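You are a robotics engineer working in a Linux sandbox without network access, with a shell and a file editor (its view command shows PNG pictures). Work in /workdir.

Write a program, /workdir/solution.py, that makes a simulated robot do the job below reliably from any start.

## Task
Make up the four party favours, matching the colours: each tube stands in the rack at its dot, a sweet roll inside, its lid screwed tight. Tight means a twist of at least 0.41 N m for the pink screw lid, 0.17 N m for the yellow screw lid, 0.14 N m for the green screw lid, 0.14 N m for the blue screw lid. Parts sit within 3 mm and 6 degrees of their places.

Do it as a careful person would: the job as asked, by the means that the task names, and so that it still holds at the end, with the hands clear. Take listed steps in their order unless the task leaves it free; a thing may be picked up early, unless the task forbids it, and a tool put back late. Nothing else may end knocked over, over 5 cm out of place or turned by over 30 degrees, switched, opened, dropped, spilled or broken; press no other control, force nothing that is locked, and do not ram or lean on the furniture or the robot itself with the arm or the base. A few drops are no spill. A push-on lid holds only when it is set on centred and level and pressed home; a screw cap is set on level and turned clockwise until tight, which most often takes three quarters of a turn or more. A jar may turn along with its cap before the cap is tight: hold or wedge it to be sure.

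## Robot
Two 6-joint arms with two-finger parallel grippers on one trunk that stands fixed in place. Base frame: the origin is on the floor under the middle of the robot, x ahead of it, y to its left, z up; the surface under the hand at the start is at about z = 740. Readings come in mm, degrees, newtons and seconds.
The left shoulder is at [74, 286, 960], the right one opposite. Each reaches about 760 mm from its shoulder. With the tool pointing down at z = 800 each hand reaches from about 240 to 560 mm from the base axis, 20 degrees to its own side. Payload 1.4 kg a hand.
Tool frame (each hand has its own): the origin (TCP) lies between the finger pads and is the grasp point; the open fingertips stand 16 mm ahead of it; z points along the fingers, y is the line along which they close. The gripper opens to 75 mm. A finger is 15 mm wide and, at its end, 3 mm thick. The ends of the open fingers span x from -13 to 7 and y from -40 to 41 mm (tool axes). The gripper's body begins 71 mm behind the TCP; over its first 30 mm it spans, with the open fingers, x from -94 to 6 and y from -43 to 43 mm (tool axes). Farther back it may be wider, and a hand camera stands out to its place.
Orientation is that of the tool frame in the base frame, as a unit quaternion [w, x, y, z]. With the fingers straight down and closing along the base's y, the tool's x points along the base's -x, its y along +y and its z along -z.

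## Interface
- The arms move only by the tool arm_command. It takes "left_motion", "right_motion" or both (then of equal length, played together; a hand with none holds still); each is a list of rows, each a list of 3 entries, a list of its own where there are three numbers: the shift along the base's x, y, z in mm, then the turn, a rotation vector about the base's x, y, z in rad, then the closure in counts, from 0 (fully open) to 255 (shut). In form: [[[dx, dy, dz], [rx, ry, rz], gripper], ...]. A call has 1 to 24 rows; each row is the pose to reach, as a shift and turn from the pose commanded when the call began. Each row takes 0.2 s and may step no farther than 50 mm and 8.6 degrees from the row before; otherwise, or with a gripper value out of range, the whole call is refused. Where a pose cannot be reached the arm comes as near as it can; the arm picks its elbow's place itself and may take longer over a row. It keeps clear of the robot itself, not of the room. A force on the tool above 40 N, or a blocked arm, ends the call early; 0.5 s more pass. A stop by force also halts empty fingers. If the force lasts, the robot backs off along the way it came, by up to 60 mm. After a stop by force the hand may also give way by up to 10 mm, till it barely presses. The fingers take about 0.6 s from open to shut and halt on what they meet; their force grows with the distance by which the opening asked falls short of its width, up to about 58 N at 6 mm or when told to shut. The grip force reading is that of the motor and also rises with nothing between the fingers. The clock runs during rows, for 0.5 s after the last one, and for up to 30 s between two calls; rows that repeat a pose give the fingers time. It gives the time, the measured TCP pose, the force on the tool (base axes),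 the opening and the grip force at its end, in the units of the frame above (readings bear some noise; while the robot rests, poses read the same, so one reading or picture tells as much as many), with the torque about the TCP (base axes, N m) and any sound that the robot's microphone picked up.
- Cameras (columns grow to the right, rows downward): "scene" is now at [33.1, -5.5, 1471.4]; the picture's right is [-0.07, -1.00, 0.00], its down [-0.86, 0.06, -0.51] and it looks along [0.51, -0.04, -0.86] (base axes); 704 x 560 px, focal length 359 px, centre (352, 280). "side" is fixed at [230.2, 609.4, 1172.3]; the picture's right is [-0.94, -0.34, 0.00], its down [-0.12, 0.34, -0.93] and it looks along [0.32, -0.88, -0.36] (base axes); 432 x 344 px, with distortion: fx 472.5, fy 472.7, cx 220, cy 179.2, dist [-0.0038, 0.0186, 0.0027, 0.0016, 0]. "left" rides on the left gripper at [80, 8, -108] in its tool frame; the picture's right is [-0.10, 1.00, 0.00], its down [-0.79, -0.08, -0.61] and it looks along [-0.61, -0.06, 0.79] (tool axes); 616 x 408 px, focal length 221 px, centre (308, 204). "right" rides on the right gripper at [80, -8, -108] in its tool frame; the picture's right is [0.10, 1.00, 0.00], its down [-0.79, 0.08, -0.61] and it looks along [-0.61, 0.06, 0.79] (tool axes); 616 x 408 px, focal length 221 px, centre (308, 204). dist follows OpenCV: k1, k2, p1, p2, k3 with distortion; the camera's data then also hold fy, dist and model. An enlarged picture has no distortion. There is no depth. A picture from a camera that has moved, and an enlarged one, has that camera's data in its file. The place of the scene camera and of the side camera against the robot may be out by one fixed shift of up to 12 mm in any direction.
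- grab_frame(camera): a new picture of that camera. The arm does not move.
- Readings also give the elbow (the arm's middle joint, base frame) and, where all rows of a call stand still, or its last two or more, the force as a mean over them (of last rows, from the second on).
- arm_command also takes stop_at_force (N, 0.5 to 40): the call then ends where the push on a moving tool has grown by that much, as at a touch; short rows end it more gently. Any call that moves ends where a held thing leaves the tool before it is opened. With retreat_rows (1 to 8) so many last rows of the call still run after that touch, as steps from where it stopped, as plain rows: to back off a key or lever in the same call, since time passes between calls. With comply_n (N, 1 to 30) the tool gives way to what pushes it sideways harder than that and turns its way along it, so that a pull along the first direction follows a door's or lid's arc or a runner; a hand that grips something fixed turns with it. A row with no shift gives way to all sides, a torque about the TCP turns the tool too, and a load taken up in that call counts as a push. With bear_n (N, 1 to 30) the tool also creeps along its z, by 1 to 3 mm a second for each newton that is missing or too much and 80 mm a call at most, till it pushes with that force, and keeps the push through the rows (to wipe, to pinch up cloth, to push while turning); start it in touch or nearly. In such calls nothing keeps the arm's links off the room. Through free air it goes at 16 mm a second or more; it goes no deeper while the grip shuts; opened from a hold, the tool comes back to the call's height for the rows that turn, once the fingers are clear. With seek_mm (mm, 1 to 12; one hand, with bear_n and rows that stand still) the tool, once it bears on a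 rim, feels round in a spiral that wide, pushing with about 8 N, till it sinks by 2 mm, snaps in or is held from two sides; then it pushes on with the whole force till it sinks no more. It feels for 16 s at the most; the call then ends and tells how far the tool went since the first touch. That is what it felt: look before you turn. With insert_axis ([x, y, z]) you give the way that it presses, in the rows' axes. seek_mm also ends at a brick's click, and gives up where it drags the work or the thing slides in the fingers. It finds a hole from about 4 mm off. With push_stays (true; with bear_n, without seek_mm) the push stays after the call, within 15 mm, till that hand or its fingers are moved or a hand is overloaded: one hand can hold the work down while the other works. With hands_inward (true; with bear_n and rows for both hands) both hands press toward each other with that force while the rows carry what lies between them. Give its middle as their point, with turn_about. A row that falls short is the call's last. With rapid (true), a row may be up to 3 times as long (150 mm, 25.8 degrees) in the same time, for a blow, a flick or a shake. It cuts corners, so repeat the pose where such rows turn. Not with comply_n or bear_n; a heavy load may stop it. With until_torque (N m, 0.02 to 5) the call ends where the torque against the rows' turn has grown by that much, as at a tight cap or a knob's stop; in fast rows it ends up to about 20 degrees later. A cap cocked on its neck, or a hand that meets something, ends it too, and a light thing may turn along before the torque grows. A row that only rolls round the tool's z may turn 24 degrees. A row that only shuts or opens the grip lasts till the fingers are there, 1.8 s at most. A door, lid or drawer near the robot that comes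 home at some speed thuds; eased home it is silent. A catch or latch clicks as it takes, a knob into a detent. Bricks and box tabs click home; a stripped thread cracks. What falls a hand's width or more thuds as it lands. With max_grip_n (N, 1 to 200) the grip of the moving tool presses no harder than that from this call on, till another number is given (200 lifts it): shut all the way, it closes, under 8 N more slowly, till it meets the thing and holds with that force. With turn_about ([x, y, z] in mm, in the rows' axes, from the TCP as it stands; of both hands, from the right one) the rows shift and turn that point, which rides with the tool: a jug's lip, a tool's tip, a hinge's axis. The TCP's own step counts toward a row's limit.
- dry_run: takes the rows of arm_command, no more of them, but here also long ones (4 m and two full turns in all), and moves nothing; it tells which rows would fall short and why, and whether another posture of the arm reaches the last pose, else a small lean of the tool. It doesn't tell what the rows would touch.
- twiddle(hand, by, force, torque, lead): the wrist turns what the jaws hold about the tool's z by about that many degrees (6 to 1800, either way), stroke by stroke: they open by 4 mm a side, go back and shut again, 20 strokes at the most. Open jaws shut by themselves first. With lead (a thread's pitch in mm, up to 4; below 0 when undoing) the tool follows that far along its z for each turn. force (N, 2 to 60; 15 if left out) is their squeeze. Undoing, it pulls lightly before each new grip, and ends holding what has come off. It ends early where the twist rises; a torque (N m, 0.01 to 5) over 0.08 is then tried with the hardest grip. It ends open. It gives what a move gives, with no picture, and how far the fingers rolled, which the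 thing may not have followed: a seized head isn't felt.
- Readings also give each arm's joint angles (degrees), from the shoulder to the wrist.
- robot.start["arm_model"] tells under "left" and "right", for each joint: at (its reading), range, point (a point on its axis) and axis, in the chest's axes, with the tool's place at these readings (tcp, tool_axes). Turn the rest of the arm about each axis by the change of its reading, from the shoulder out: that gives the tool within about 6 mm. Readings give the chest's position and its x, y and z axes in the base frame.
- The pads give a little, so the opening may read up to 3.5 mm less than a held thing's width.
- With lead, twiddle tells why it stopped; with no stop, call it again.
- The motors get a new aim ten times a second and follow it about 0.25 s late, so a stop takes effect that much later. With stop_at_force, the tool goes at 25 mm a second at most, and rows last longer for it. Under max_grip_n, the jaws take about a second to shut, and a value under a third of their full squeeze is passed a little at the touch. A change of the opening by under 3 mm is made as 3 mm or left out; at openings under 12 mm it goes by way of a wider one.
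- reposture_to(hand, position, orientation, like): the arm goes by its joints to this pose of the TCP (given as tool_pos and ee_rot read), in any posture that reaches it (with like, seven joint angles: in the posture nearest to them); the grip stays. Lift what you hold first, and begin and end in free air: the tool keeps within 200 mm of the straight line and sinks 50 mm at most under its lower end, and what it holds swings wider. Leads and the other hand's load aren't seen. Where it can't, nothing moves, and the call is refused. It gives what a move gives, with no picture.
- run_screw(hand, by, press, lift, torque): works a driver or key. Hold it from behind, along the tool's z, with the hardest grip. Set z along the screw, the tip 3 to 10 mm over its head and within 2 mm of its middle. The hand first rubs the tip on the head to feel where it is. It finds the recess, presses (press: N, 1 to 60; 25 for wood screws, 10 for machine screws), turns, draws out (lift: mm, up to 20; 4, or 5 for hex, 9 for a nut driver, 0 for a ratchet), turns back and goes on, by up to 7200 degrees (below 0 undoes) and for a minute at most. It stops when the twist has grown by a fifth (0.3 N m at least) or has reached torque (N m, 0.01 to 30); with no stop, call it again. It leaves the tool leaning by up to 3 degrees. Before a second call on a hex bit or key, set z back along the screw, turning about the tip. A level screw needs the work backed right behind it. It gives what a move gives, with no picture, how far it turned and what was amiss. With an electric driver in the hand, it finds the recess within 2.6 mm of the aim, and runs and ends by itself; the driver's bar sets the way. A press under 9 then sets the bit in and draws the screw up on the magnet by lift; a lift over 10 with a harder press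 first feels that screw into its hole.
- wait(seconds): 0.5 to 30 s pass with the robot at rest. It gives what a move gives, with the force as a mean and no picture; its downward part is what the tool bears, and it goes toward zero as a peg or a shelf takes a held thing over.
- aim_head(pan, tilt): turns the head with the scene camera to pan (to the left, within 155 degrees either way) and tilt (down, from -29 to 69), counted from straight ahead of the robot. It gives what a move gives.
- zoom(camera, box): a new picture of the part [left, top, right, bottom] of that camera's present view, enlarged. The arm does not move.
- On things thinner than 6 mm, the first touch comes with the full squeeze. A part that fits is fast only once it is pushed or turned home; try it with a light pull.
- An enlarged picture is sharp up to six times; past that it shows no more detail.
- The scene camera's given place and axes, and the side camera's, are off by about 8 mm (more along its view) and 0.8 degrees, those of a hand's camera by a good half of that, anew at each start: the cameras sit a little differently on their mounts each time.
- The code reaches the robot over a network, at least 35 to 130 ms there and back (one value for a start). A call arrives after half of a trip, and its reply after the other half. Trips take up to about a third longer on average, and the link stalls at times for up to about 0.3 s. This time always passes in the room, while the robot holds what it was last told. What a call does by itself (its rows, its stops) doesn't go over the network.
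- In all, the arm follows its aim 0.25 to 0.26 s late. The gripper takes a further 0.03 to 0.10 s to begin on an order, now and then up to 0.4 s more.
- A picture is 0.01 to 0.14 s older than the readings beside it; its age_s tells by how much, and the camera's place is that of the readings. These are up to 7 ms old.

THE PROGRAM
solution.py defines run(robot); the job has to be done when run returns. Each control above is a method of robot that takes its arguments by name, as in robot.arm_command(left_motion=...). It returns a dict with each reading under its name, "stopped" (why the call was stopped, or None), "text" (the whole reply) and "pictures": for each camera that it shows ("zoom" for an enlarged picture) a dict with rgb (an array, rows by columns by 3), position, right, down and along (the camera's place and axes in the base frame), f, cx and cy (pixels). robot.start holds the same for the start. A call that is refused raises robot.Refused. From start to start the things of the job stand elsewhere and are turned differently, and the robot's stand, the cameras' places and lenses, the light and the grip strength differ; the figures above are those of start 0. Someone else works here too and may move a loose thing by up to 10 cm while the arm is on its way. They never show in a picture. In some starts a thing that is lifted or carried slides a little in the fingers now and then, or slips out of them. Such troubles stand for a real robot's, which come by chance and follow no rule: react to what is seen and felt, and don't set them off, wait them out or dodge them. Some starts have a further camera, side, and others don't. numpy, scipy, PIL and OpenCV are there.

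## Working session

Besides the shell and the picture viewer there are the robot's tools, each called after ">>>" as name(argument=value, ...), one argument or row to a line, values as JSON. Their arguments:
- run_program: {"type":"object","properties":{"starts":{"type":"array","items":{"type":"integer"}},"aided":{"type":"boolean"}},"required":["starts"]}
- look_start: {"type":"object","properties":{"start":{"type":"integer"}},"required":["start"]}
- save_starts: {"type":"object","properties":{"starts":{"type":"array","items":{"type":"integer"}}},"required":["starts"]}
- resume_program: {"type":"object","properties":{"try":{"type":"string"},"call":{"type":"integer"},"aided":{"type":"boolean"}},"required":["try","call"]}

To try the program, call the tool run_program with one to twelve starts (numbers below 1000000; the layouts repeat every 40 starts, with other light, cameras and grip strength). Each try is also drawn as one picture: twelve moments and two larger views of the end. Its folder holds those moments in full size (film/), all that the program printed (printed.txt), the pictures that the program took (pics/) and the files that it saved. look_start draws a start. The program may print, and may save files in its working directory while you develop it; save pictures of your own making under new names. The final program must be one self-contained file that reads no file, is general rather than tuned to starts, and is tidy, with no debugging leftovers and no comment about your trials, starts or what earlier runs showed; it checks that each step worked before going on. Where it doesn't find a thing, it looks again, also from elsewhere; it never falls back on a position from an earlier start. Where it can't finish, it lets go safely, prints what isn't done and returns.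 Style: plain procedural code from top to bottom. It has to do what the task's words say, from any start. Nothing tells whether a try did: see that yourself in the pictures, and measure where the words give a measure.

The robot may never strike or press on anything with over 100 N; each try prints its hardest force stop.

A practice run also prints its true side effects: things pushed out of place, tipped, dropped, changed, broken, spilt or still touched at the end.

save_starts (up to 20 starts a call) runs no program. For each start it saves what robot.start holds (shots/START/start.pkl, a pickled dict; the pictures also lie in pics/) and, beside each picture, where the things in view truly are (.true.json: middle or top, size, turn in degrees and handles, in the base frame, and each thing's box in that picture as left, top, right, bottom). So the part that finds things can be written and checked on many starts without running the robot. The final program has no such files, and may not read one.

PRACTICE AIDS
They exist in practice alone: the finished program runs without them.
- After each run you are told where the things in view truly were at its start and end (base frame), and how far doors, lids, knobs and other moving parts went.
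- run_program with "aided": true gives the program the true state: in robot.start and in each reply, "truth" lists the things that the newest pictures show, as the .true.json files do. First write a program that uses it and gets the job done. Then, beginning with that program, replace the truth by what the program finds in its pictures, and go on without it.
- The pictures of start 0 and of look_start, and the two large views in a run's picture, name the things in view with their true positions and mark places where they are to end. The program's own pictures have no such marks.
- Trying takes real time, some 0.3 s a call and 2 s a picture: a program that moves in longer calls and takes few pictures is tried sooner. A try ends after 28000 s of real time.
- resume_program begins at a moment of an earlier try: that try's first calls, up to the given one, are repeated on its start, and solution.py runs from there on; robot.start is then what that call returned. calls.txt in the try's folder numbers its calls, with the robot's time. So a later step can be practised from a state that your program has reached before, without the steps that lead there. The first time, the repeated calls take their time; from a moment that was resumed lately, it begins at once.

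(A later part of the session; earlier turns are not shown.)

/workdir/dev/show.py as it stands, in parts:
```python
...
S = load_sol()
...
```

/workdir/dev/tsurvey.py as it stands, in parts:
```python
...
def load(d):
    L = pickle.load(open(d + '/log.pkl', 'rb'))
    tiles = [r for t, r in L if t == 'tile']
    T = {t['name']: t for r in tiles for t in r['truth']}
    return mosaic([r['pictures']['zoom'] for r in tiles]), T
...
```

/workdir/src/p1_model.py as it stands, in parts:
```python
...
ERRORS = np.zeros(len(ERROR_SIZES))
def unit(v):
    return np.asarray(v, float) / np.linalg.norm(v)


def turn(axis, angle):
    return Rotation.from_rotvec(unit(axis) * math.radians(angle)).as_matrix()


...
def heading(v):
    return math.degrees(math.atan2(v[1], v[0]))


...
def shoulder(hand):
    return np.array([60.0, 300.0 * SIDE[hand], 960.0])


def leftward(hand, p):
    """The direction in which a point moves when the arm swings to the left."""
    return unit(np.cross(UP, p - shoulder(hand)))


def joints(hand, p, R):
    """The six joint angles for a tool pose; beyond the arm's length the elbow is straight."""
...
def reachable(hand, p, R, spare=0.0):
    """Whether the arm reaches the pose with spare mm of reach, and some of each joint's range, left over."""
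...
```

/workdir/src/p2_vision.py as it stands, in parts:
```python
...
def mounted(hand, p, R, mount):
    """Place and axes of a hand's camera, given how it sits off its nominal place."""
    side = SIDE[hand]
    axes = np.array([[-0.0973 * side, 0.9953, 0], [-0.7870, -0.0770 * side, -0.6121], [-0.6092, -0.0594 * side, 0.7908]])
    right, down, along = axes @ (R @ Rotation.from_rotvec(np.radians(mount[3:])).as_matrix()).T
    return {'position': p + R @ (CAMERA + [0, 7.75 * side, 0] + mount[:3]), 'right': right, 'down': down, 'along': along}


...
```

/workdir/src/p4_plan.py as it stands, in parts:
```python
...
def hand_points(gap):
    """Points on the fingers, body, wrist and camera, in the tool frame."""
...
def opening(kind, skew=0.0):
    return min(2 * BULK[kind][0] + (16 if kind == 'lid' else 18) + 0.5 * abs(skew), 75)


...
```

```bash
cd /workdir; grep -n "def settle_roll" -B2 -A110 src/p6_job.py
```

```text
198-
199-
200:def settle_roll(robot, hand, plan):
201-    """Lean the held favour till its roll lies against the wall that will be on the left in the rack."""
202-    poses = plan_lean(hand, tool(hand)[0], plan['there']['foot'], plan['end'])
203-    if poses:
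204-        move(robot, hand, *raised(hand, tool(hand), LEAN_HEIGHT), step=28)
205-        for way in (poses, poses[::-1]):
206-            move(robot, hand, *way[0], step=28)
207-            stopped = play(robot, hand, way)
208-            require(not stopped, f'the {hand} hand was stopped: {stopped}')
209-        check_load(robot, hand)
210-
211-
212-def stand_in_hole(robot, hand, rack, R):
213-    """Lower the favour along the right side of its hole, so that its play and its roll's don't add up."""
214-    rack = engage(robot, hand, rack, R, 0.6, [11])
215-    right = -leftward(hand, tool(hand)[0])
216-    for aim, depth in ((2.0, 19), (1.6, 21)):
217-        offset = rack['frame'] @ offset_from(hand, rack)
218-        shift_by(robot, hand, np.clip(aim - offset @ right, 1, 3) * right - (offset[2] + depth) * UP, step=4)
219-        with contextlib.suppress(RuntimeError):
220-            rack = sight_both(robot, hand, rack)
221-        if rack['frame'] @ offset_from(hand, rack) @ right > 0.7:
222-            break
223-    require(sink(robot, hand, rack, RACK_TOP - HOLE_FLOOR)[1], 'the favour sticks in its hole')
224-
225-
226-def transfer(robot, world, plan):
227-    """Pick a thing up and put it where the plan says."""
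228-    hand, thing = plan['hand'], plan['thing']
229-    seen = close_in(robot, hand, *approach(robot, world, hand, thing, plan['start']), GRIP[thing['kind']][1])
230-    lift(robot, hand, thing, 22)
231-    if plan.get('loose'):
232-        check_tube_follows(robot, hand, seen)
233-    if plan['target'] is None:
234-        set_on_table(robot, world, hand, plan['there'], plan['end'])
235-        return
236-    if thing['kind'] == 'roll':
237-        put_roll_in(robot, hand, bring_over(robot, world, plan), plan['end'])
238-    elif thing['kind'] == 'lid':
239-        engage(robot, hand, bring_over(robot, world, plan), plan['end'], 0.6, (7, BULK['tube'][1] - LID_REST))
240-    else:
241-        settle_roll(robot, hand, plan)
242-        stand_in_hole(robot, hand, bring_over(robot, world, plan), plan['end'])
243-    let_go(robot, hand)
244-
245-
246-def screw_down(robot, world, hand, favour):
247-    """Run the lid down its thread while pressing the tube on the table, then lift the favour by it."""
248-    first, last = stroke_yaws(hand, favour['foot'])
249-    seen, R = approach(robot, world, hand, favour, attitude(first, 0))
250-    for stroke in range(7):
251-        seen = close_in(robot, hand, seen, R, GRIP['capped'][1])
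252-        if seen['lid'] < LID_SEAT + (0.9 if stroke < 3 else 2) or stroke == 6:
253-            break
254-        p, R = tool(hand)
255-        angles = np.linspace(0, first - last, 20)
256-        press = max(7, 13 * (np.linalg.norm((p - shoulder(hand))[:2]) / 442) ** 1.5)
257-        stopped = play(robot, hand, [(p - press / 2 * UP, R)] + [(p - press * UP, turn(R[:, 2], angle) @ R) for angle in angles]
258-                       + [(p - share * press * UP, turn(R[:, 2], angles[-1]) @ R) for share in (0.5, 0.1, 0.1)])
259-        require(not stopped, f'the lid would not turn: {stopped}')
260-        set_gap(robot, hand, opening('capped'))
261-        move(robot, hand, over(seen, R, 14)[0], tool(hand)[1])
262-        move(robot, hand, *over(seen, R, 8))
263-    lift(robot, hand, favour, 32)
264-    if seen['lid'] > LID_SEAT + 2:
265-        check_tube_follows(robot, hand, seen)
266-
267-
268-def twist_on(hand):
269-    """The twist between the two hands."""
270-    return (NOW[hand + '_wrist_torque'][2] - NOW[OTHER[hand] + '_wrist_torque'][2]) / 2
271-
272-
273-def hold_from_side(robot, hand, favour, R):
274-    """Grip the foot of a favour that hangs in the other hand."""
275-    set_gap(robot, hand, 62)
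276-    p = point_on(favour, HOLD_HEIGHT)
277-    inner = p - 230 * unit(R[:, 2] * [1, 1, 0])
278-    move(robot, hand, np.array([inner[0], inner[1], 1000.0]), attitude(heading(R[:, 2]), 35))
279-    HANDS[hand]['beside'] = True
280-    move(robot, hand, p - 70 * R[:, 2], R)
281-    for back, within in ((32, 45), (2, 12)):
282-        favour = see(robot, hand, favour, within, within / 12)
283-        true = onto(UP, favour['frame'][:, 2]) @ R
284-        move(robot, hand, point_on(favour, HOLD_HEIGHT) - back * true[:, 2], true, 1.5, step=15)
285-    squeeze(robot, hand, favour, 200, 2 * BULK['tube'][0])
286-
287-
288-def tighten(robot, hand, colour, span):
289-    """Turn the lid against the other hand, stroke by stroke, till the twist shows that it is tight."""
290-    R_first, straining = tool(hand)[1], 0
291-    for _ in range(8):
292-        favour = held(hand)
293-        squeeze(robot, hand, favour, 200, 2 * BULK['lid'][0])
294-        p, R = tool(hand)
295-        for _ in range(60):
296-            turned = np.degrees(Rotation.from_matrix(tool(hand)[1] @ R.T).as_rotvec() @ R[:, 2])
297-            if turned > span - 6:
298-                break
299-            step = 3 if twist_on(hand) > 0.1 else 7
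300-            play(robot, hand, [(p, turn(R[:, 2], turned + angle) @ R) for angle in (step / 2, step, step)])
301-            straining += twist_on(hand) > TIGHT[colour] + 0.05
302-            if twist_on(hand) > TIGHT[colour] + 0.19 or straining > 14:
303-                return
304-        set_gap(robot, hand, opening('capped') - 4)
305-        move(robot, hand, p, R_first)
306-        favour = see(robot, hand, favour, 16, 3)
307-        R = onto(-R_first[:, 2], favour['frame'][:, 2]) @ R_first
308-        move(robot, hand, grasp_point(favour, R), R, 1.5)
309-        take(hand, favour)
310-    require(False, "the lid won't get tight")
```

```bash
cd /workdir/dev; cat lg.py | head -40; cat leanres.py; python3 leanres.py 031; cat ../src/dbg.py; grep -n "def leftward" -A8 ../src/p1_model.py
```

```text
# lg.py run from to  : compact log between calls
import sys,glob,re
run=glob.glob('/workdir/runs/'+sys.argv[1]+'*')[0]; a,b=int(sys.argv[2]),int(sys.argv[3]); skip=sys.argv[4] if len(sys.argv)>4 else None
n=0; prev=None
for l in open(run+'/log.txt'):
    m=re.search(r'#(\d+)',l)
    if m: n=int(m.group(1))
    if a<=n<=b and not (skip and re.search(skip,l)):
        l=re.sub(r'\s+',' ',l.strip()).replace('[ ','[').replace(' ]',']').replace("'",'')
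        print(l[:230])
# leanres.py batch : where roll and tube end, along the side that the roll was sent to
import sys,glob,pickle,numpy as np
A=[]
for run in sorted(sum([glob.glob('/workdir/runs/'+a+'*') for a in sys.argv[1:]],[])):
    T=pickle.load(open(run+'/fits.pkl','rb'))[0][-1][5]; D={}
    for l in open(run+'/log.txt'):
        if l.startswith('SETTLED'): w=l.split(); D[w[1]]=np.array(w[3:5],float)
    r=T['brown favour rack']; a=np.radians(r['yaw']); u=np.array([np.cos(a),np.sin(a)]); out=[]
    for c,x in zip(('pink','yellow','green','blue'),(-99,-33,33,99)):
        if c in D:
            h=r['centre'][:2]+x*u; t=np.array(T[c+' banded tube']['centre'][:2]); o=np.array(T[c+' sweet roll']['centre'][:2]); d=D[c]; n=np.array([-d[1],d[0]])
            A.append([(o-t)@d,(o-t)@n,(t-h)@d,(t-h)@n,np.linalg.norm(o-h)]); out.append('%s %.1f/%.1f/%.1f'%(c[0],*np.array(A[-1])[[0,2,4]]))
    print(run[-4:],' | '.join(out))
A=np.array(A); print('roll along, across; tube along, across; roll from hole'); print('mean',A.mean(0).round(2),'sd',A.std(0).round(2),'max',A.max(0).round(2),'min',A.min(0).round(2))
t101 p 3.1/-1.1/2.1 | y 2.2/-1.3/1.0 | g 2.2/-1.4/1.0 | b 2.2/-0.5/4.1
t119 p 2.2/-1.1/1.9 | y 3.1/-1.5/1.7 | g 3.2/-1.7/1.5 | b 3.4/-1.5/2.3
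t144 p 3.0/-0.8/3.0 | y 1.9/-0.7/2.2 | g 2.9/-1.4/1.6 | b 3.5/-2.4/1.4
rt93 p 2.2/-1.1/1.2 | y 3.1/-1.3/1.9 | g 1.9/-1.1/3.7 | b 2.4/-1.1/2.3
roll along, across; tube along, across; roll from hole
mean [ 2.68 -0.44 -1.24 -0.54  2.05] sd [0.53 0.97 0.42 0.53 0.87] max [ 3.5   1.   -0.47  0.43  4.05] min [ 1.91 -2.49 -2.35 -1.41  0.98]


# ================= development logging (not part of the final program)
import pickle as _pickle, time as _time, traceback as _tb
np.set_printoptions(precision=1, suppress=True, linewidth=250)
_D = {'n': 0, 'truth': {}, 'calls': 0, 'log': []}
_G = globals()
_NAMES = {'lid': 'screw lid', 'roll': 'sweet roll', 'tube': 'banded tube'}
def _wrap(name):
    def deco(f):
        orig = _G[name]
        _G[name] = lambda *a, **k: f(orig, *a, **k)
    return deco
class _Robot:
    def __init__(self, r): self._r = r; self.start = r.start; self.Refused = r.Refused
    def __getattr__(self, name):
        f = getattr(self._r, name)
        def g(**k):
            _D['calls'] += 1
            r = f(**k)
            for t in r.get('truth', []): _D['truth'][t['name']] = {**t, 'call': _D['calls']}
            return r
        return g
def _tell(colour):
    T = _D['truth']
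    if T and colour in COLOURS:
        return ' | '.join('%s %s y%s t%s' % (k, [int(v) for v in T[colour + ' ' + n]['centre']], int(T[colour + ' ' + n]['yaw']), T[colour + ' ' + n]['tilt']) for k, n in _NAMES.items() if colour + ' ' + n in T and T[colour + ' ' + n]['call'] == _D['calls'])
    return ''
@_wrap('play')
def _(orig, robot, hand, poses, **o):
    try:
        return orig(robot, hand, poses, **o)
    finally:
        p, R = tool(hand)
        print('  #%d %.1f %s n%d' % (_D['calls'], NOW['clock'], hand[0], len(poses)), p, 'err', p - poses[-1][0], '%.1f' % np.degrees(Rotation.from_matrix(R @ poses[-1][1].T).magnitude()), 'j6 %d' % NOW[hand + '_joint angles'][6], 'F', np.array(NOW[hand + '_wrist_force']), 'Tz', NOW[hand + '_wrist_torque'][2], NOW[OTHER[hand] + '_wrist_torque'][2], 'gap', gap(hand), NOW[hand + '_grasp_force'], o or '', NOW['stopped'] or '', *[l for l in NOW['text'].split('\n') if 'reach' in l or 'sound' in l or 'heard' in l or 'itself' in l])
@_wrap('best_fit')
def _(orig, cam, thing, within, lean):
    s, q = orig(cam, thing, within, lean)
    try: return s, q
    finally:
        print('    fit #%d %s %s q%.2f' % (_D['calls'], s['colour'], s['kind'], q), s['foot'], 'moved', middle(s) - middle(thing), 'lean', np.degrees(s['frame'][:2, 2]), 'lid %.1f' % s['lid'] if s['kind'] == 'capped' else '', _tell(s['colour']))
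        _D['log'].append((_D['calls'], {k: cam[k] for k in ('position', 'right', 'down', 'along', 'f', 'cx', 'cy')}, thing, s, q, dict(_D['truth']), (within, lean)))
@_wrap('learn')
def _(orig, hand, mapped, seen):
    r = orig(hand, mapped, seen); print('    learn', hand[0], name(mapped), middle(seen) - middle(mapped), '->', middle(r) - middle(mapped), np.degrees(r['frame'][:2, 2])); return r
@_wrap('sink')
def _(orig, *a):
    r = orig(*a); print('    sunk', a[3], 'free' if r[1] else 'CAUGHT'); return r
@_wrap('stand_in_hole')
def _(orig, robot, hand, rack, R):
    print('SETTLED', HANDS[hand]['load']['colour'], 1, '%.2f %.2f' % tuple(leftward(hand, tool(hand)[0])[:2])); return orig(robot, hand, rack, R)
@_wrap('sight_both')
def _(orig, *a):
    r = orig(*a); print('    both:', (held(a[1])['foot'] - socket(r, held(a[1])['colour'])[0]) @ r['frame']); return r
@_wrap('survey')
def _(orig, *a):
    w = orig(*a)
    print('SURVEY #%d' % _D['calls'], 'rack', w['rack']['foot'][:2], *['%s:%s' % (c[0], ','.join('%s%s%s%.2f' % (k[:3], '' if upright(t) else '/%d' % heading(t['frame'][:, 2]), t['foot'][:2].astype(int), t['trust']) for k, t in w['parts'][c].items())) for c in COLOURS])
    for c in COLOURS:
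        if _D['truth'] and (len(w['parts'][c]) < 3 and 'racked' not in w['parts'][c] or a[3]): print('   true', c, ' | '.join('%s %s y%s t%s' % (k, [int(v) for v in t['centre']], int(t['yaw']), t['tilt']) for k, n in _NAMES.items() for t in [_D['truth'].get(c + ' ' + n)] if t))
    return w
@_wrap('choose_step')
def _(orig, *a):
    p = orig(*a)
    if p: print('STEP', p['colour'], p['hand'], 'room %.0f' % p['room'], *(['screw'] if 'screw' in p else [p['thing']['kind'], '->', p['target'] and p['target']['kind'], p['there']['foot'], 'tilt %.0f' % angle_between(p['end'][:, 2], -UP)]))
    return p
for _name in ('approach', 'close_in', 'lift', 'let_go', 'lower_till_touch', 'bring_over', 'line_up', 'sink', 'screw_down', 'hold_from_side', 'tighten', 'release_side', 'put_down', 'set_on_table', 'settle_roll'):
    def _say(orig, *a, _name=_name, **k):
        print(' >', _name); return orig(*a, **k)
    _wrap(_name)(_say)
@_wrap('require')
def _(orig, c, t):
    if not c: print('TROUBLE #%d' % _D['calls'], t)
    if not c and not any(f.name == 'learn_arm' for f in _tb.extract_stack()): _D.setdefault('troubles', []).append('#%d %s' % (_D['calls'], t))
    if len(_D.get('troubles', [])) > _D.get('most', 14): raise KeyboardInterrupt
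    return orig(c, t)
_run = run
def run(robot):
    import sys, io, contextlib
    out = io.StringIO(); t0 = _time.time()
    try:
        with contextlib.redirect_stdout(out):
            try: _run(_Robot(robot))
            except KeyboardInterrupt: print('too many troubles')
            except Exception: print(_tb.format_exc())
    finally:
        open('log.txt', 'w').write(out.getvalue())
        print('errors', ERRORS[:6], ERRORS[15:21], ERRORS[30:]); _pickle.dump((_D['log'], HANDS, ERRORS), open('fits.pkl', 'wb'))
        print('troubles:', _D.get('troubles'), 'real %.0f s' % (_time.time() - t0)); print(*out.getvalue().strip().split('\n')[-1:])
103:def leftward(hand, p):
104-    """The direction in which a point moves when the arm swings to the left."""
105-    return unit(np.cross(UP, p - shoulder(hand)))
106-
107-
108-def joints(hand, p, R):
109-    """The six joint angles for a tool pose; beyond the arm's length the elbow is straight."""
110-    wrist = p - R @ WRIST - shoulder(hand)
111-    azimuth = math.atan2(wrist[1], wrist[0])
```

```bash
cd /workdir; grep -n "settle_roll\|stand_in_hole\|plan_lean" runs/031_start101/printed.txt runs/031_start93/printed.txt | head -40; ls runs/031_start101
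```

```text
calls.txt
film
film.png
fits.pkl
log.txt
pics
printed.txt
solution.py
```

```bash
cd /workdir; python3 - <<'E'
import re
for run,col in (('031_start101','blue'),('031_start93','green')):
    L=open(f'runs/{run}/log.txt').read().split('\n')
    i=[k for k,l in enumerate(L) if l.startswith('SETTLED '+col)][-1]
    j=max(k for k in range(i) if 'settle_roll' in L[k])
    print('=====',run,col)
    for l in L[j-1:i+16]:
        print(re.sub(r'\s+',' ',l)[:210])
E
```

```text
===== 031_start101 blue
 fit #560 blue capped q1.06 [432.8 86. 760.9] moved [0.2 0.9 0.6] lean [ 0. -0.4] lid 75.2 lid [426, 89, 844] y-125 t1 | roll [426, 89, 802] y1 t1 | tube [426, 89, 805] y-171 t1
 > settle_roll
 #561 900.3 l n7 [427.7 87.6 950.4] err [ 0.3 -0.1 0.4] 0.4 j6 2 F [ 0.8 0.2 -1.7] Tz 0.0 0.01 gap 39.8 35.2 
 #562 902.9 l n10 [427.2 88.3 950.8] err [-0.2 0.6 0.8] 0.7 j6 -33 F [-1.9 0.1 -1. ] Tz 0.03 0.02 gap 39.8 35.5 
 #563 906.8 l n17 [428.5 86.9 948.1] err [ 1.1 -0.7 -1.9] 1.1 j6 -41 F [-2.6 -1.4 -1.3] Tz -0.03 0.0 gap 39.8 35.0 
 #564 907.8 l n2 [427.7 87.7 949.8] err [ 0.3 -0. -0.2] 0.3 j6 -42 F [-2.8 -1. 0.2] Tz -0.02 -0.01 gap 39.8 35.1 
 #565 911.8 l n17 [425.6 88.2 952. ] err [-1.8 0.5 2. ] 1.5 j6 -33 F [ 1.9 -1.2 -0.2] Tz 0.01 -0.01 gap 39.8 35.5 
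 fit #566 blue capped q1.02 [426.6 82.3 861.3] moved [-0. 0. -0.] lean [1.1 0.4] lid 75.2 lid [421, 86, 944] y-163 t2 | roll [422, 87, 902] y-36 t1 | tube [420, 86, 905] y151 t2
 > bring_over
 #567 915.3 l n13 [610.7 20. 894.6] err [ 0.6 -1.7 -0. ] 0.6 j6 -32 F [-3.7 0.9 -0.9] Tz 0.02 -0.02 gap 39.8 35.0 
 fit #568 blue capped q1.08 [614.2 14.7 804. ] moved [-0.1 0.1 0.1] lean [-0.4 0.2] lid 75.2 lid [607, 17, 890] y-161 t0 | roll [610, 18, 848] y-34 t1 | tube [607, 17, 851] y153 t0
 fit #568 brown rack q0.89 [589.7 -76.7 736.9] moved [ 1.1 2.4 -3.1] lean [-0.3 -0.2] 
 both: [-4. -2.1 32.6]
 learn l brown rack [ 1.1 2.4 -3.1] -> [ 1.1 1.5 -1.9] [-0.4 -0.1]
 > line_up
 #569 916.7 l n3 [611. 28.9 881.1] err [-1.1 1.3 -1.9] 0.4 j6 -32 F [ 5.2 -1.5 0.8] Tz 0.0 0.01 gap 39.8 35.4 
 #570 918.5 l n6 [610.7 23.7 877. ] err [0.9 0.6 2. ] 0.2 j6 -32 F [ 1.3 -0.2 0.1] Tz -0.02 -0.02 gap 39.8 35.2 
 fit #571 blue capped q1.17 [614.2 18.9 786.4] moved [ 0. 0.1 -0. ] lean [-0.3 -0.1] lid 75.2 lid [609, 24, 872] y-161 t0 | roll [611, 26, 830] y-33 t1 | tube [609, 25, 832] y154 t0
 fit #571 brown rack q0.78 [587. -80.3 738.3] moved [-2.5 -2.6 0.3] lean [-0.2 -0.1] 
 both: [ 4. -1.7 13.8]
 #572 921.0 l n6 [608.7 21. 875.3] err [-0.5 -0.4 -0.4] 0.2 j6 -32 F [ 1.2 -1. 0.1] Tz -0.01 -0.03 gap 39.8 35.5 
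 fit #573 blue capped q1.17 [612.3 16.1 784.6] moved [ 0. -0.1 -0.1] lean [-0.4 -0.1] lid 75.2 lid [606, 22, 870] y-161 t0 | roll [609, 23, 827] y-33 t1 | tube [607, 22, 830] y153 t0
 fit #573 brown rack q0.76 [587.7 -80.7 738.7] moved [ 0.6 -0.3 0.3] lean [-0.2 0. ] 
 both: [ 0.9 -0.1 11.9]
SETTLED blue 1 0.45 0.89
 > line_up
 #574 923.5 l n6 [609. 21. 866.6] err [ 0.4 0.6 -1.3] 0.5 j6 -32 F [ 4. -1.4 -0.1] Tz 0.01 -0.02 gap 39.8 35.5 
 fit #575 blue capped q1.13 [612.1 16.6 776.1] moved [-0.1 0.2 0.2] lean [-0.1 -0.3] lid 75.1 lid [607, 22, 861] y-161 t1 | roll [609, 23, 818] y-33 t1 | tube [606, 22, 821] y153 t1
 fit #575 brown rack q0.81 [587.6 -80.9 739. ] moved [-0.1 -0.2 0.3] lean [-0.2 -0. ] 
 both: [1.5 0.6 3.1]
 #576 925.5 l n6 [609.1 20.1 867.5] err [ 0.2 -0.2 -0.1] 0.2 j6 -31 F [ 3.4 -1.2 0.9] Tz 0.01 -0.02 gap 39.8 35.7 
 fit #577 blue capped q1.10 [612.4 15. 777. ] moved [ 0.1 -0.1 -0.1] lean [-0.2 0.1] lid 75.1 lid [607, 20, 862] y-160 t0 | roll [609, 21, 820] y-33 t1 | tube [607, 20, 823] y154 t0
 fit #577 brown rack q0.82 [587.9 -80.3 738.3] moved [ 0.3 0.6 -0.6] lean [-0.2 0.1] 
 both: [-0.6 -0.2 4.7]
 > sink
 #578 928.0 l n8 [609. 19.6 858.3] err [-0.1 -0.5 6.5] 0.5 j6 -31 F [2.2 2.1 7.8] Tz 0.0 0.02 gap 39.8 35.1 
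 fit #579 blue capped q1.16 [612.3 14.1 767.8] moved [-0.1 0.2 0.1] lean [-0.2 0.4] lid 75.1 lid [607, 21, 854] y-160 t0 | roll [610, 21, 812] y-33 t0 | tube [607, 21, 815] y154 t0
 fit #579 brown rack q0.81 [587.1 -80.6 737. ] moved [-0.8 -0.4 -1.3] lean [-0.2 -0.1] 
 both: [-0.9 -1.1 -3.4]
 sunk 11 CAUGHT
===== 031_start93 green
 fit #603 green capped q0.90 [392.9 242.7 759. ] moved [ 0.9 0.3 -0.9] lean [ 2. -1.] lid 75.1 lid [395, 231, 844] y-50 t1 | roll [394, 228, 802] y-111 t0 | tube [394, 231, 805] y60 t1
 > settle_roll
 #604 975.3 l n7 [388.1 243.9 950.1] err [0.3 0.7 0.1] 0.2 j6 -3 F [ 0.4 -0.4 -2.1] Tz 0.01 -0.01 gap 40.2 37.9 
 #605 977.3 l n7 [387.8 242.9 950.6] err [ 0. -0.3 0.6] 0.5 j6 -27 F [-1.1 -1. -2.2] Tz -0.02 0.0 gap 40.2 38.2 
 #606 981.3 l n17 [389.7 243.1 949.2] err [ 1.9 -0.1 -0.8] 0.9 j6 -30 F [-1.6 -2.4 -0.8] Tz 0.02 0.0 gap 40.2 37.5 
 #607 982.3 l n2 [387.6 243.3 949.2] err [-0.2 0.1 -0.8] 0.2 j6 -31 F [ 1.7 1.6 -0.9] Tz -0.02 0.0 gap 40.2 38.1 
 #608 986.3 l n17 [385.3 243. 951.6] err [-2.5 -0.2 1.6] 1.5 j6 -28 F [ 0.7 0.3 -1.3] Tz -0.01 -0.01 gap 40.2 37.8 
 fit #609 green capped q0.90 [387.4 239. 858. ] moved [ 0.2 -0.1 -0.2] lean [ 2.8 -1.1] lid 75.3 lid [390, 229, 942] y-76 t2 | roll [391, 230, 900] y-130 t1 | tube [389, 229, 903] y34 t2
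 > bring_over
 #610 990.8 l n18 [647.5 94.1 953.2] err [1. 0.8 1.3] 0.6 j6 -24 F [-4.9 1.3 -2.2] Tz 0.02 -0.02 gap 40.1 37.7 
 #611 992.4 l n5 [646.5 93.7 890.6] err [ 0. 0.5 -1.3] 0.5 j6 -24 F [-3. 0.9 -0.5] Tz 0.01 -0.03 gap 40.1 37.8 
 fit #612 green capped q0.94 [651.3 86.8 797.3] moved [-0. -0.1 -0. ] lean [ 0.6 -0.1] lid 75.3 lid [651, 76, 883] y-86 t1 | roll [654, 76, 841] y-139 t1 | tube [651, 75, 844] y24 t1
 fit #612 brown rack q0.74 [645.4 53.9 738.9] moved [-0.7 -0.1 -1.1] lean [-0.2 -0. ] 
 both: [ 0.4 0.2 24.4]
 learn l brown rack [-0.7 -0.1 -1.1] -> [-0.6 -0.1 -0.9] [-0.2 0. ]
 > line_up
 #613 994.1 l n2 [646. 96.6 883.9] err [-1.3 -1.5 -2.4] 0.5 j6 -24 F [ 4.3 -1.3 -1.2] Tz 0.04 -0.01 gap 40.1 37.4 
 #614 995.9 l n6 [646.1 94.4 880.7] err [0.6 1. 2.4] 0.6 j6 -24 F [-1.4 0.6 0.6] Tz -0.06 -0.01 gap 40.1 38.0 
 fit #615 green capped q0.82 [652.5 87.7 787.7] moved [-0.3 0.3 0.2] lean [-0.5 -0.1] lid 75.3 lid [651, 79, 873] y-86 t2 | roll [655, 79, 831] y-140 t3 | tube [652, 78, 834] y24 t2
 fit #615 brown rack q0.67 [645. 52. 739.3] moved [-0.5 -2. 0.2] lean [-0.1 -0. ] 
 both: [ 3.5 -0.7 14.4]
SETTLED green 1 0.33 0.94
 > line_up
 #616 998.5 l n6 [646.3 91.1 871.3] err [ 0.9 -0.1 0.5] 0.3 j6 -24 F [0.2 0.2 0.6] Tz -0.01 -0.01 gap 40.1 37.5 
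 fit #617 green capped q0.92 [652.5 84.1 778.4] moved [-0.2 0.2 0.1] lean [-0.5 0.3] lid 75.4 lid [651, 75, 864] y-86 t2 | roll [655, 76, 822] y-139 t3 | tube [652, 74, 825] y24 t2
 fit #617 brown rack q0.81 [645.1 51. 738.6] moved [ 0.2 -0.9 -0.7] lean [0.2 0. ] 
 both: [ 0.9 -0.8 5.8]
 #618 1000.7 l n6 [646.7 89.8 870.5] err [-0.1 -0.3 -0. ] 0.2 j6 -24 F [-0.7 -0.4 0.5] Tz -0.02 -0.01 gap 40.1 37.8 
 fit #619 green capped q0.88 [651.3 83.5 777.9] moved [-0.5 0.8 0.5] lean [-0. 0.7] lid 75.5 lid [651, 74, 863] y-86 t2 | roll [654, 75, 821] y-139 t2 | tube [652, 73, 824] y24 t2
 fit #619 brown rack q0.78 [645.5 50.7 738.5] moved [ 0.4 -0.4 -0. ] lean [0.2 0. ] 
 both: [0.2 0.7 5.4]
 #620 1003.1 l n6 [646.4 88.7 870. ] err [-1.1 0.2 0. ] 0.2 j6 -24 F [ 1.5 0.1 -0.5] Tz -0.05 0.0 gap 40.1 38.1 
 fit #621 green capped q0.87 [650.3 83.9 777.6] moved [-0.4 0.3 0.3] lean [ 0. -0.] lid 75.3 lid [651, 73, 862] y-86 t1 | roll [654, 74, 820] y-139 t1 | tube [651, 73, 823] y24 t1
 fit #621 brown rack q0.75 [645.3 51.1 738.8] moved [-0.2 0.4 0.2] lean [ 0.2 -0. ] 
 both: [0.1 1.6 4.8]
 #622 1005.6 l n6 [648.8 89. 870.5] err [0.9 0.5 0.7] 0.3 j6 -24 F [0.3 0.3 0.7] Tz -0.02 -0.01 gap 40.1 37.9 
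 fit #623 green capped q0.85 [652.6 84.2 778.3] moved [-0.1 0.3 0.2] lean [0.1 0.2] lid 75.1 lid [653, 73, 863] y-86 t1 | roll [656, 74, 821] y-139 t1 | tube [654, 73, 824] y24 t1
```

```bash
cd /workdir/dev; cat tlean.py; cd ..; grep -n "^STEP.*rack" runs/031_start*/log.txt runs/030_start*/log.txt | sed 's/runs.//' | cut -c1-150; grep -n "LEAN" src/*.py
```

```text
# reach and clearance of the lean, at the logged poses where a favour was lifted for the rack
import glob,pickle,re,collections,numpy as np
from show import S
out=collections.Counter(); low=[]
for run in sorted(glob.glob('/workdir/runs/0[23][5680]*')):
    log,H,E=pickle.load(open(run+'/fits.pkl','rb')); S.ERRORS[:]=E; cams={c:cam for c,cam,*_ in log}
    def pose(hand,c):
        cam=cams[c]; z=S.mounted(hand,np.zeros(3),np.eye(3),H[hand]['mount']); K=('right','down','along')
        R=np.array([cam[k] for k in K]).T@np.array([z[k] for k in K]); return cam['position']-R@z['position'],R
    hand=None
    for l in open(run+'/log.txt'):
        if l.startswith('STEP'): w=l.split(); hand=w[2] if 'capped -> rack' in l else None; calls=None; tilt=w[-1]
        if l.startswith(' > lift'): calls=[]
        m=re.match(r'\s+fit #(\d+)',l)
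        if m and hand and calls is not None: calls.append(int(m.group(1)))
        if hand and l.startswith(' > let_go') and calls:
            (p,R0),(e,R)=pose(hand,calls[0]),pose(hand,calls[-1]); poses=S.plan_lean(hand,p,e,R)
            if poses:
                Q=np.array([S.joints(hand,*q) for q in poses]); a=S.raised(hand,(p,R0),S.LEAN_HEIGHT)
                way=S.sweep(hand,a,poses[0],np.linspace(0,1,9)); out['ok' if all(S.reachable(hand,*q) for q in way) else 'way short']+=1
                low.append((min((a+S.hand_points(41)@b.T)[:,2].min() for a,b in poses),np.abs(np.diff(Q,axis=0)).max(),np.abs(Q[:,4]-90).max(),np.abs(Q[:,5]).max()))
            else: out['none']+=1; print(run[-3:],hand,p.round(),tilt,S.joints(hand,e,R).round())
            hand=None
print(out); low=np.array(low); print('lowest hand point',low[:,0].min().round(),*[np.percentile(low[:,k],[50,90,100]).round(1) for k in (1,2,3)])
031_start101/log.txt:286:STEP pink right room 67 capped -> rack [ 563.6 -175.   748. ] tilt 20
031_start101/log.txt:567:STEP green right room 24 capped -> rack [596.6 -47.3 748. ] tilt 40
031_start101/log.txt:834:STEP blue left room 19 capped -> rack [613.2  16.6 748. ] tilt 45
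031_start101/log.txt:1159:STEP yellow right room 10 capped -> rack [ 580.  -111.2  748. ] tilt 40
031_start119/log.txt:279:STEP pink left room 41 capped -> rack [684.7  81.2 748. ] tilt 54
031_start119/log.txt:839:STEP blue right room 42 capped -> rack [ 651.2 -114.   748. ] tilt 45
031_start119/log.txt:944:STEP yellow right room 19 capped -> rack [673.6  16.1 748. ] tilt 65
031_start119/log.txt:1233:STEP green right room 7 capped -> rack [662.5 -49.  748. ] tilt 54
031_start144/log.txt:266:STEP pink right room 20 capped -> rack [ 556.6 -325.8  748. ] tilt 20
031_start144/log.txt:588:STEP yellow right room 23 capped -> rack [ 544.2 -261.1  748. ] tilt 20
031_start144/log.txt:869:STEP green right room 25 capped -> rack [ 531.8 -196.2  748. ] tilt 0
031_start144/log.txt:1178:STEP blue right room 20 capped -> rack [ 519.3 -131.4  748. ] tilt 10
031_start93/log.txt:254:STEP yellow left room 23 capped -> rack [640.   21.8 748. ] tilt 50
031_start93/log.txt:570:STEP pink right room 20 capped -> rack [627.8 -43.  748. ] tilt 45
031_start93/log.txt:873:STEP green left room 16 capped -> rack [652.1  86.5 748. ] tilt 50
031_start93/log.txt:1222:STEP blue left room 16 capped -> rack [664.4 150.9 748. ] tilt 50
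030_start104/log.txt:256:STEP pink right room 22 capped -> rack [ 575.3 -326.6  748. ] tilt 0
030_start104/log.txt:602:STEP yellow right room 26 capped -> rack [ 561.9 -261.9  748. ] tilt 0
030_start104/log.txt:878:STEP green right room 26 capped -> rack [ 548.5 -197.3  748. ] tilt 0
030_start104/log.txt:1278:STEP blue right room 20 capped -> rack [ 535.2 -132.7  748. ] tilt 10
030_start115/log.txt:249:STEP pink right room 28 capped -> rack [503.4 -39.  748. ] tilt 20
030_start115/log.txt:565:STEP yellow right room 24 capped -> rack [ 502.8 -105.   748. ] tilt 20
030_start115/log.txt:931:STEP blue right room 64 capped -> rack [ 501.5 -237.   747.9] tilt 10
030_start115/log.txt:1173:STEP green right room 19 capped -> rack [ 502.1 -171.1  748. ] tilt 0
030_start86/log.txt:258:STEP pink left room 26 capped -> rack [647.  -25.4 748. ] tilt 50
030_start86/log.txt:628:STEP yellow right room 13 capped -> rack [667.4 -88.3 748. ] tilt 50
030_start86/log.txt:922:STEP green right room 13 capped -> rack [ 687.6 -151.1  748. ] tilt 50
030_start86/log.txt:1243:STEP blue right room 11 capped -> rack [ 707.8 -214.   748.1] tilt 50
030_start90/log.txt:297:STEP pink right room 43 capped -> rack [500.3 -33.3 748. ] tilt 20
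030_start90/log.txt:585:STEP yellow right room 22 capped -> rack [494.1 -98.9 748. ] tilt 0
030_start90/log.txt:928:STEP green right room 23 capped -> rack [ 488.  -164.6  748. ] tilt 0
030_start90/log.txt:1234:STEP blue right room 18 capped -> rack [ 481.9 -230.4  747.9] tilt 0
src/p1_model.py:39:LEAN = 70.0
src/p1_model.py:40:LEAN_HEIGHT = 950.0
src/p4_plan.py:214:    angles = LEAN * (0.5 - 0.5 * np.cos(np.linspace(0, math.pi, 17)))
src/p4_plan.py:216:        p = np.array([near[0], near[1], LEAN_HEIGHT]) + out * outward
src/p6_job.py:204:        move(robot, hand, *raised(hand, tool(hand), LEAN_HEIGHT), step=28)
```

```bash
cd /workdir; cat src/p1_model.py
```

```text
"""Make up four party favours.

Each tube is filled and closed on the table, tightened in the air between the two hands and then
stood in the rack. The scene camera maps the table; the hand cameras guide every grasp and placing.
Lengths are in mm, angles in degrees. A thing is a dict: kind, colour, foot (middle of its
underside) and frame (its axes as columns, z along the thing).
"""
import contextlib
import itertools
import math

import cv2
import numpy as np
from scipy.optimize import linear_sum_assignment
from scipy.spatial.transform import Rotation

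# ---------------------------------------------------------------- the job and its parts

COLOURS = ('pink', 'yellow', 'green', 'blue')
TIGHT = {'pink': 0.41, 'yellow': 0.17, 'green': 0.14, 'blue': 0.14}
# The loose things of one colour at first, once the roll is in, and once the lid is on.
STAGES = (('lid', 'roll', 'tube'), ('lid', 'filled'), ('capped',))
TABLE = 740.0
UP = np.array([0.0, 0.0, 1.0])

# Cylinders: radius, lower end, upper end, and the radius of a closed end's face.
BAND = (17.2, 46.0, 64.0, 0.0)
LID = (20.65, 0.5, 17.5, 20.2)
ROLL = (10.6, 0.5, 75.3, 10.25)
WALL = (17.0, 3.3, 46.0, 0.0)
TUBE_FLOOR = 4.0
LID_SEAT = 76.0
LID_REST = 80.0
# Radius and height of the whole thing, and the height and force at which it is gripped.
BULK = {'lid': (20.5, 18), 'roll': (10.5, 76), 'tube': (17, 90), 'filled': (17, 90), 'capped': (20.5, 96)}
GRIP = {'lid': (11, 42), 'roll': (69, 15), 'tube': (70, 30), 'filled': (70, 30), 'capped': (87, 40)}
HOLD_HEIGHT = 20.0
# How far a closed favour is leant to settle its roll, and the tool's height for that.
LEAN = 70.0
LEAN_HEIGHT = 950.0
RACK_HALF = np.array([134.4, 35.7])
RACK_TOP = 34.0
HOLES = (-99.0, -33.0, 33.0, 99.0)
HOLE_RADIUS = 17.7
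HOLE_FLOOR = 8.0
DOT_OFFSET = -26.8
DOT_RADIUS = 6.6
# Middle and half width of each colour's hue, and its least saturation.
HUES = {'pink': (326, 32, 0.17), 'yellow': (52, 13, 0.42), 'green': (128, 36, 0.17), 'blue': (224, 22, 0.30),
        'brown': (20, 19, 0.25)}

# ---------------------------------------------------------------- geometry of the robot

SIDE = {'left': 1, 'right': -1}
# The elbow is kept well short of straight, where the arm is weak and its readings are poor.
JOINT_LOW = np.array([-148, -88, 36, -84, 2, -114.0])
JOINT_HIGH = np.array([173, 118, 170, 87, 178, 114.0])
JOINT_MIDDLE = np.array([20, 35, 80, 35, 90, 0.0])
WRIST = np.array([44, 0, 166.4])
CAMERA = np.array([80.0, 0.0, -108.0])
# The trunk's front upper edge (x, z), and balls in the tool frame that must stay clear of it.
TRUNK = np.array([142.0, 829.0])
BALLS = np.array([[86, 0, -115, 55], [-44, 0, -166, 100], [-44, 0, -80, 128]])
DOWN = np.diag([-1.0, 1.0, -1.0])
PINCH = np.array([0.0, 0.0, 8.0])
# What sets the readings apart from the map. For each arm: every joint's zero, the change of that over
# 60 degrees, and a shift; for both: the shift of the map. First their likely sizes, then their values.
ERROR_SIZES = np.array(([0.5, 0.4, 0.4, 2, 2, 2] + [0.4] * 6 + [5] * 3) * 2 + [18, 18])
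ERRORS = np.zeros(len(ERROR_SIZES))


def unit(v):
    return np.asarray(v, float) / np.linalg.norm(v)


def turn(axis, angle):
    return Rotation.from_rotvec(unit(axis) * math.radians(angle)).as_matrix()


def onto(a, b):
    """The least rotation that lays the unit vector a onto b."""
    axis = np.cross(a, b)
    return turn(axis + [1e-12, 0, 0], math.degrees(math.atan2(np.linalg.norm(axis), a @ b)))


def angle_between(a, b):
    return math.degrees(math.atan2(np.linalg.norm(np.cross(a, b)), a @ b))


def heading(v):
    return math.degrees(math.atan2(v[1], v[0]))


def attitude(yaw, tilt):
    """Tool axes with the fingers leaning from straight down by tilt, towards yaw."""
    return turn(UP, yaw) @ turn([0, 1, 0], -tilt) @ DOWN


def shoulder(hand):
    return np.array([60.0, 300.0 * SIDE[hand], 960.0])


def leftward(hand, p):
    """The direction in which a point moves when the arm swings to the left."""
    return unit(np.cross(UP, p - shoulder(hand)))


def joints(hand, p, R):
    """The six joint angles for a tool pose; beyond the arm's length the elbow is straight."""
    wrist = p - R @ WRIST - shoulder(hand)
    azimuth = math.atan2(wrist[1], wrist[0])
    c, s = math.cos(azimuth), math.sin(azimuth)
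    M = np.array([[c, s, 0], [-s, c, 0], [0, 0, 1]]) @ R
    pitch = math.atan2(-M[2, 2], M[0, 2])
    swing = math.asin(min(max(M[1, 2], -1), 1))
    roll = math.atan2(M[1, 0], M[1, 1])
    out = math.hypot(wrist[0], wrist[1]) - 20 - 74 * math.cos(pitch)
    high = wrist[2] + 74 * math.sin(pitch)
    upper, fore = 264.0, math.hypot(245, 60)
    span = min(max(math.hypot(out, high), 100), upper + fore - 0.01)
    lift = math.pi / 2 - math.atan2(high, out) - math.acos((upper ** 2 + span ** 2 - fore ** 2) / (2 * upper * span))
    elbow = math.pi - math.acos((upper ** 2 + fore ** 2 - span ** 2) / (2 * upper * fore)) + math.atan2(60, 245)
    side = SIDE[hand]
    return np.degrees([-side * azimuth, lift, elbow, pitch - lift - elbow + math.pi / 2,
                       math.pi / 2 + side * swing, -side * roll])


def error_effects(hand, p, R, lever=0.0):
    """How each of the errors shifts a point that rides with the tool, and how it turns it, in rad."""
    q, wrist = joints(hand, p, R), p - R @ WRIST
    out = unit((wrist - shoulder(hand)) * [1, 1, 0])
    across = np.array([-out[1], out[0], 0])
    pitched = unit(R[:, 2] - (R[:, 2] @ across) * across)
    hinge = shoulder(hand) + 20 * out
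    elbow = hinge + 264 * (math.cos(math.radians(q[1])) * UP + math.sin(math.radians(q[1])) * out)
    pivots = np.array([shoulder(hand), hinge, elbow, wrist - 74 * pitched, wrist, wrist])
    axes = np.radians([UP, across, across, across, pitched[2] * out - (pitched @ out) * UP, R[:, 2]])
    turns = np.hstack([np.cross(axes, p + lever - pivots), axes]).T
    own = np.hstack([turns, turns * (q - JOINT_MIDDLE) / 60, np.eye(6, 3)])
    return np.hstack([own * (hand == 'left'), own * (hand == 'right'), np.eye(6, 2)])


def on_map(hand, p, R):
    """The pose on the map at which a hand is when it reads this pose."""
    error = error_effects(hand, p, R) @ ERRORS
    return p + error[:3], Rotation.from_rotvec(error[3:]).as_matrix() @ R


def as_read(hand, p, R, rounds=3):
    """The pose that a hand reads when it is at this pose on the map."""
    read = p, R
    for _ in range(rounds):
        error = error_effects(hand, *read) @ ERRORS
        read = p - error[:3], Rotation.from_rotvec(-error[3:]).as_matrix() @ R
    return read


def reachable(hand, p, R, spare=0.0):
    """Whether the arm reaches the pose with spare mm of reach, and some of each joint's range, left over."""
    p, R = as_read(hand, p, R, 1)
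    outward = unit((p - shoulder(hand)) * [1, 1, 0])
    for q in (joints(hand, p, R), joints(hand, p + spare * outward, R)):
        # The wrist meets its stop early where it is bent further than it reads.
        q[3] += max(ERRORS[3 if hand == 'left' else 18], 0)
        if (q < JOINT_LOW + spare / 4).any() or (q > JOINT_HIGH - spare / 4).any():
            return False
    beyond = np.maximum((p + BALLS[:, :3] @ R.T)[:, ::2] - TRUNK, 0)
    return (np.hypot(*beyond.T) > BALLS[:, 3] + spare * 0.7).all()
```

```bash
cd /workdir/dev; cat > tlean2.py <<'E'
import glob,pickle,re,collections,itertools,math,numpy as np
from show import S
cases=[]
for run in sorted(glob.glob('/workdir/runs/0[23][56801]*')):
    log,H,E=pickle.load(open(run+'/fits.pkl','rb')); cams={c:cam for c,cam,*_ in log}
    def pose(hand,c):
        cam=cams[c]; z=S.mounted(hand,np.zeros(3),np.eye(3),H[hand]['mount']); K=('right','down','along')
        R=np.array([cam[k] for k in K]).T@np.array([z[k] for k in K]); return cam['position']-R@z['position'],R
    hand=None
    for l in open(run+'/log.txt'):
        if l.startswith('STEP'): w=l.split(); hand=w[2] if 'capped -> rack' in l else None; calls=None; tilt=w[-1]; col=w[1]
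        if l.startswith(' > lift'): calls=[]
        m=re.match(r'\s+fit #(\d+)',l)
        if m and hand and calls is not None: calls.append(int(m.group(1)))
        if hand and l.startswith(' > let_go') and calls:
            (p,R0),(e,R)=pose(hand,calls[0]),pose(hand,calls[-1]); cases.append((run[-12:],col,hand,tilt,p,R0,e,R,E.copy())); hand=None
pickle.dump(cases,open('leancases.pkl','wb'))
def options(hand,near,end,R,skews=(0,-30,30),outs=(0,-40,40,-80),yaws=(0,-25,25,-50,50),lean=70,heights=(950,)):
    outward,points=S.unit((near-S.shoulder(hand))*[1,1,0]),S.hand_points(S.opening('capped'))
    swing=S.heading(outward)-S.heading(end-S.shoulder(hand)); angles=lean*(0.5-0.5*np.cos(np.linspace(0,math.pi,17)))
    for skew,h,out,yaw in itertools.product(skews,heights,outs,yaws):
        p=np.array([near[0],near[1],h])+out*outward; hinge=S.turn(S.UP,90+skew)@S.leftward(hand,end)
        poses=[(p,S.turn(S.UP,swing+yaw)@S.turn(hinge,a)@R) for a in angles]
        if all(S.reachable(hand,p,ax,5) and (points@ax[2]).min()>-80 for _,ax in poses[::-1]): return skew,h,out,yaw
if __name__=='__main__':
    C=collections.Counter()
    for run,col,hand,tilt,p,R0,e,R,E in cases:
        S.ERRORS[:]=E; o=options(hand,p,e,R); C[hand,o and o[0]]+=1
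        if not o or o[0] or run.startswith(('031','/031')) or '031' in run: print(run,col,hand,tilt,o,'j',S.joints(hand,e,R).round())
    print(C)
E
OMP_NUM_THREADS=1 python3 tlean2.py
```

```text
/025_start53 green left 50 (-30, 950, 0, 0) j [ 15.  53.  73.   4.  63. -20.]
/025_start55 green left 58 (-30, 950, 0, 0) j [ 21.  64.  57.   6.  57. -21.]
/025_start61 green left 50 (-30, 950, 0, 0) j [ 27.  55.  69.   8.  64. -21.]
/025_start61 blue left 45 None j [ 17.  30.  99.  40.  46. -74.]
/025_start61 blue left 45 None j [ 16.  31.  98.  41.  44. -75.]
/025_start79 green right 58 (-30, 950, 0, 0) j [ 30.  58.  78. -22. 118.  12.]
028_start110 pink left 40 (-30, 950, 0, 25) j [ 21.  62.  48.  37.  66. -32.]
/028_start81 yellow left 40 (-30, 950, 0, 25) j [ 21.  54.  64.  29.  66. -31.]
/030_start90 green right 0 (-30, 950, 0, 50) j [ 22.  51.  63.  66.  91. -50.]
031_start101 pink right 20 (0, 950, 0, 0) j [14. 52. 60. 48. 90.  2.]
031_start101 green right 40 (0, 950, 0, 0) j [25. 51. 70. 18. 91.  1.]
031_start101 blue left 45 (-30, 950, 0, 0) j [ 22.  61.  52.  28.  65. -29.]
031_start101 yellow right 40 (0, 950, -40, 0) j [ 17.  43.  84.  14.  78. -15.]
031_start119 pink left 54 (0, 950, 0, 0) j [ 18.  56.  74. -13.  85.  -3.]
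031_start119 blue right 45 (0, 950, 0, 0) j [16. 55. 65. 15. 84. -5.]
031_start119 yellow right 65 (0, 950, 0, 0) j [ 25.  62.  68. -16.  79.  -4.]
031_start119 green right 54 (0, 950, 0, 0) j [ 27.  60.  62.   5. 113.  15.]
031_start144 pink right 20 (0, 950, 0, 0) j [-3. 46. 71. 43. 89. -3.]
031_start144 yellow right 20 (-30, 950, -40, 50) j [  6.  47.  69.  52. 107.  53.]
031_start144 green right 0 (0, 950, 0, 25) j [ 7. 54. 57. 68. 89. 79.]
031_start144 blue right 10 (0, 950, 0, 25) j [ 20.  55.  53.  63.  83. -39.]
/031_start93 yellow left 50 (0, 950, 0, 0) j [27. 57. 65.  8. 92.  1.]
/031_start93 pink right 45 (0, 950, 0, 0) j [ 22.  56.  63.  17.  80. -10.]
/031_start93 green left 50 (-30, 950, 0, 0) j [ 14.  55.  70.   5.  63. -21.]
/031_start93 blue left 50 (-30, 950, 0, 0) j [  6.  55.  73.   2.  55. -25.]
Counter({('right', 0): 125, ('left', 0): 44, ('left', -30): 8, ('right', -30): 3, ('left', None): 2})
```

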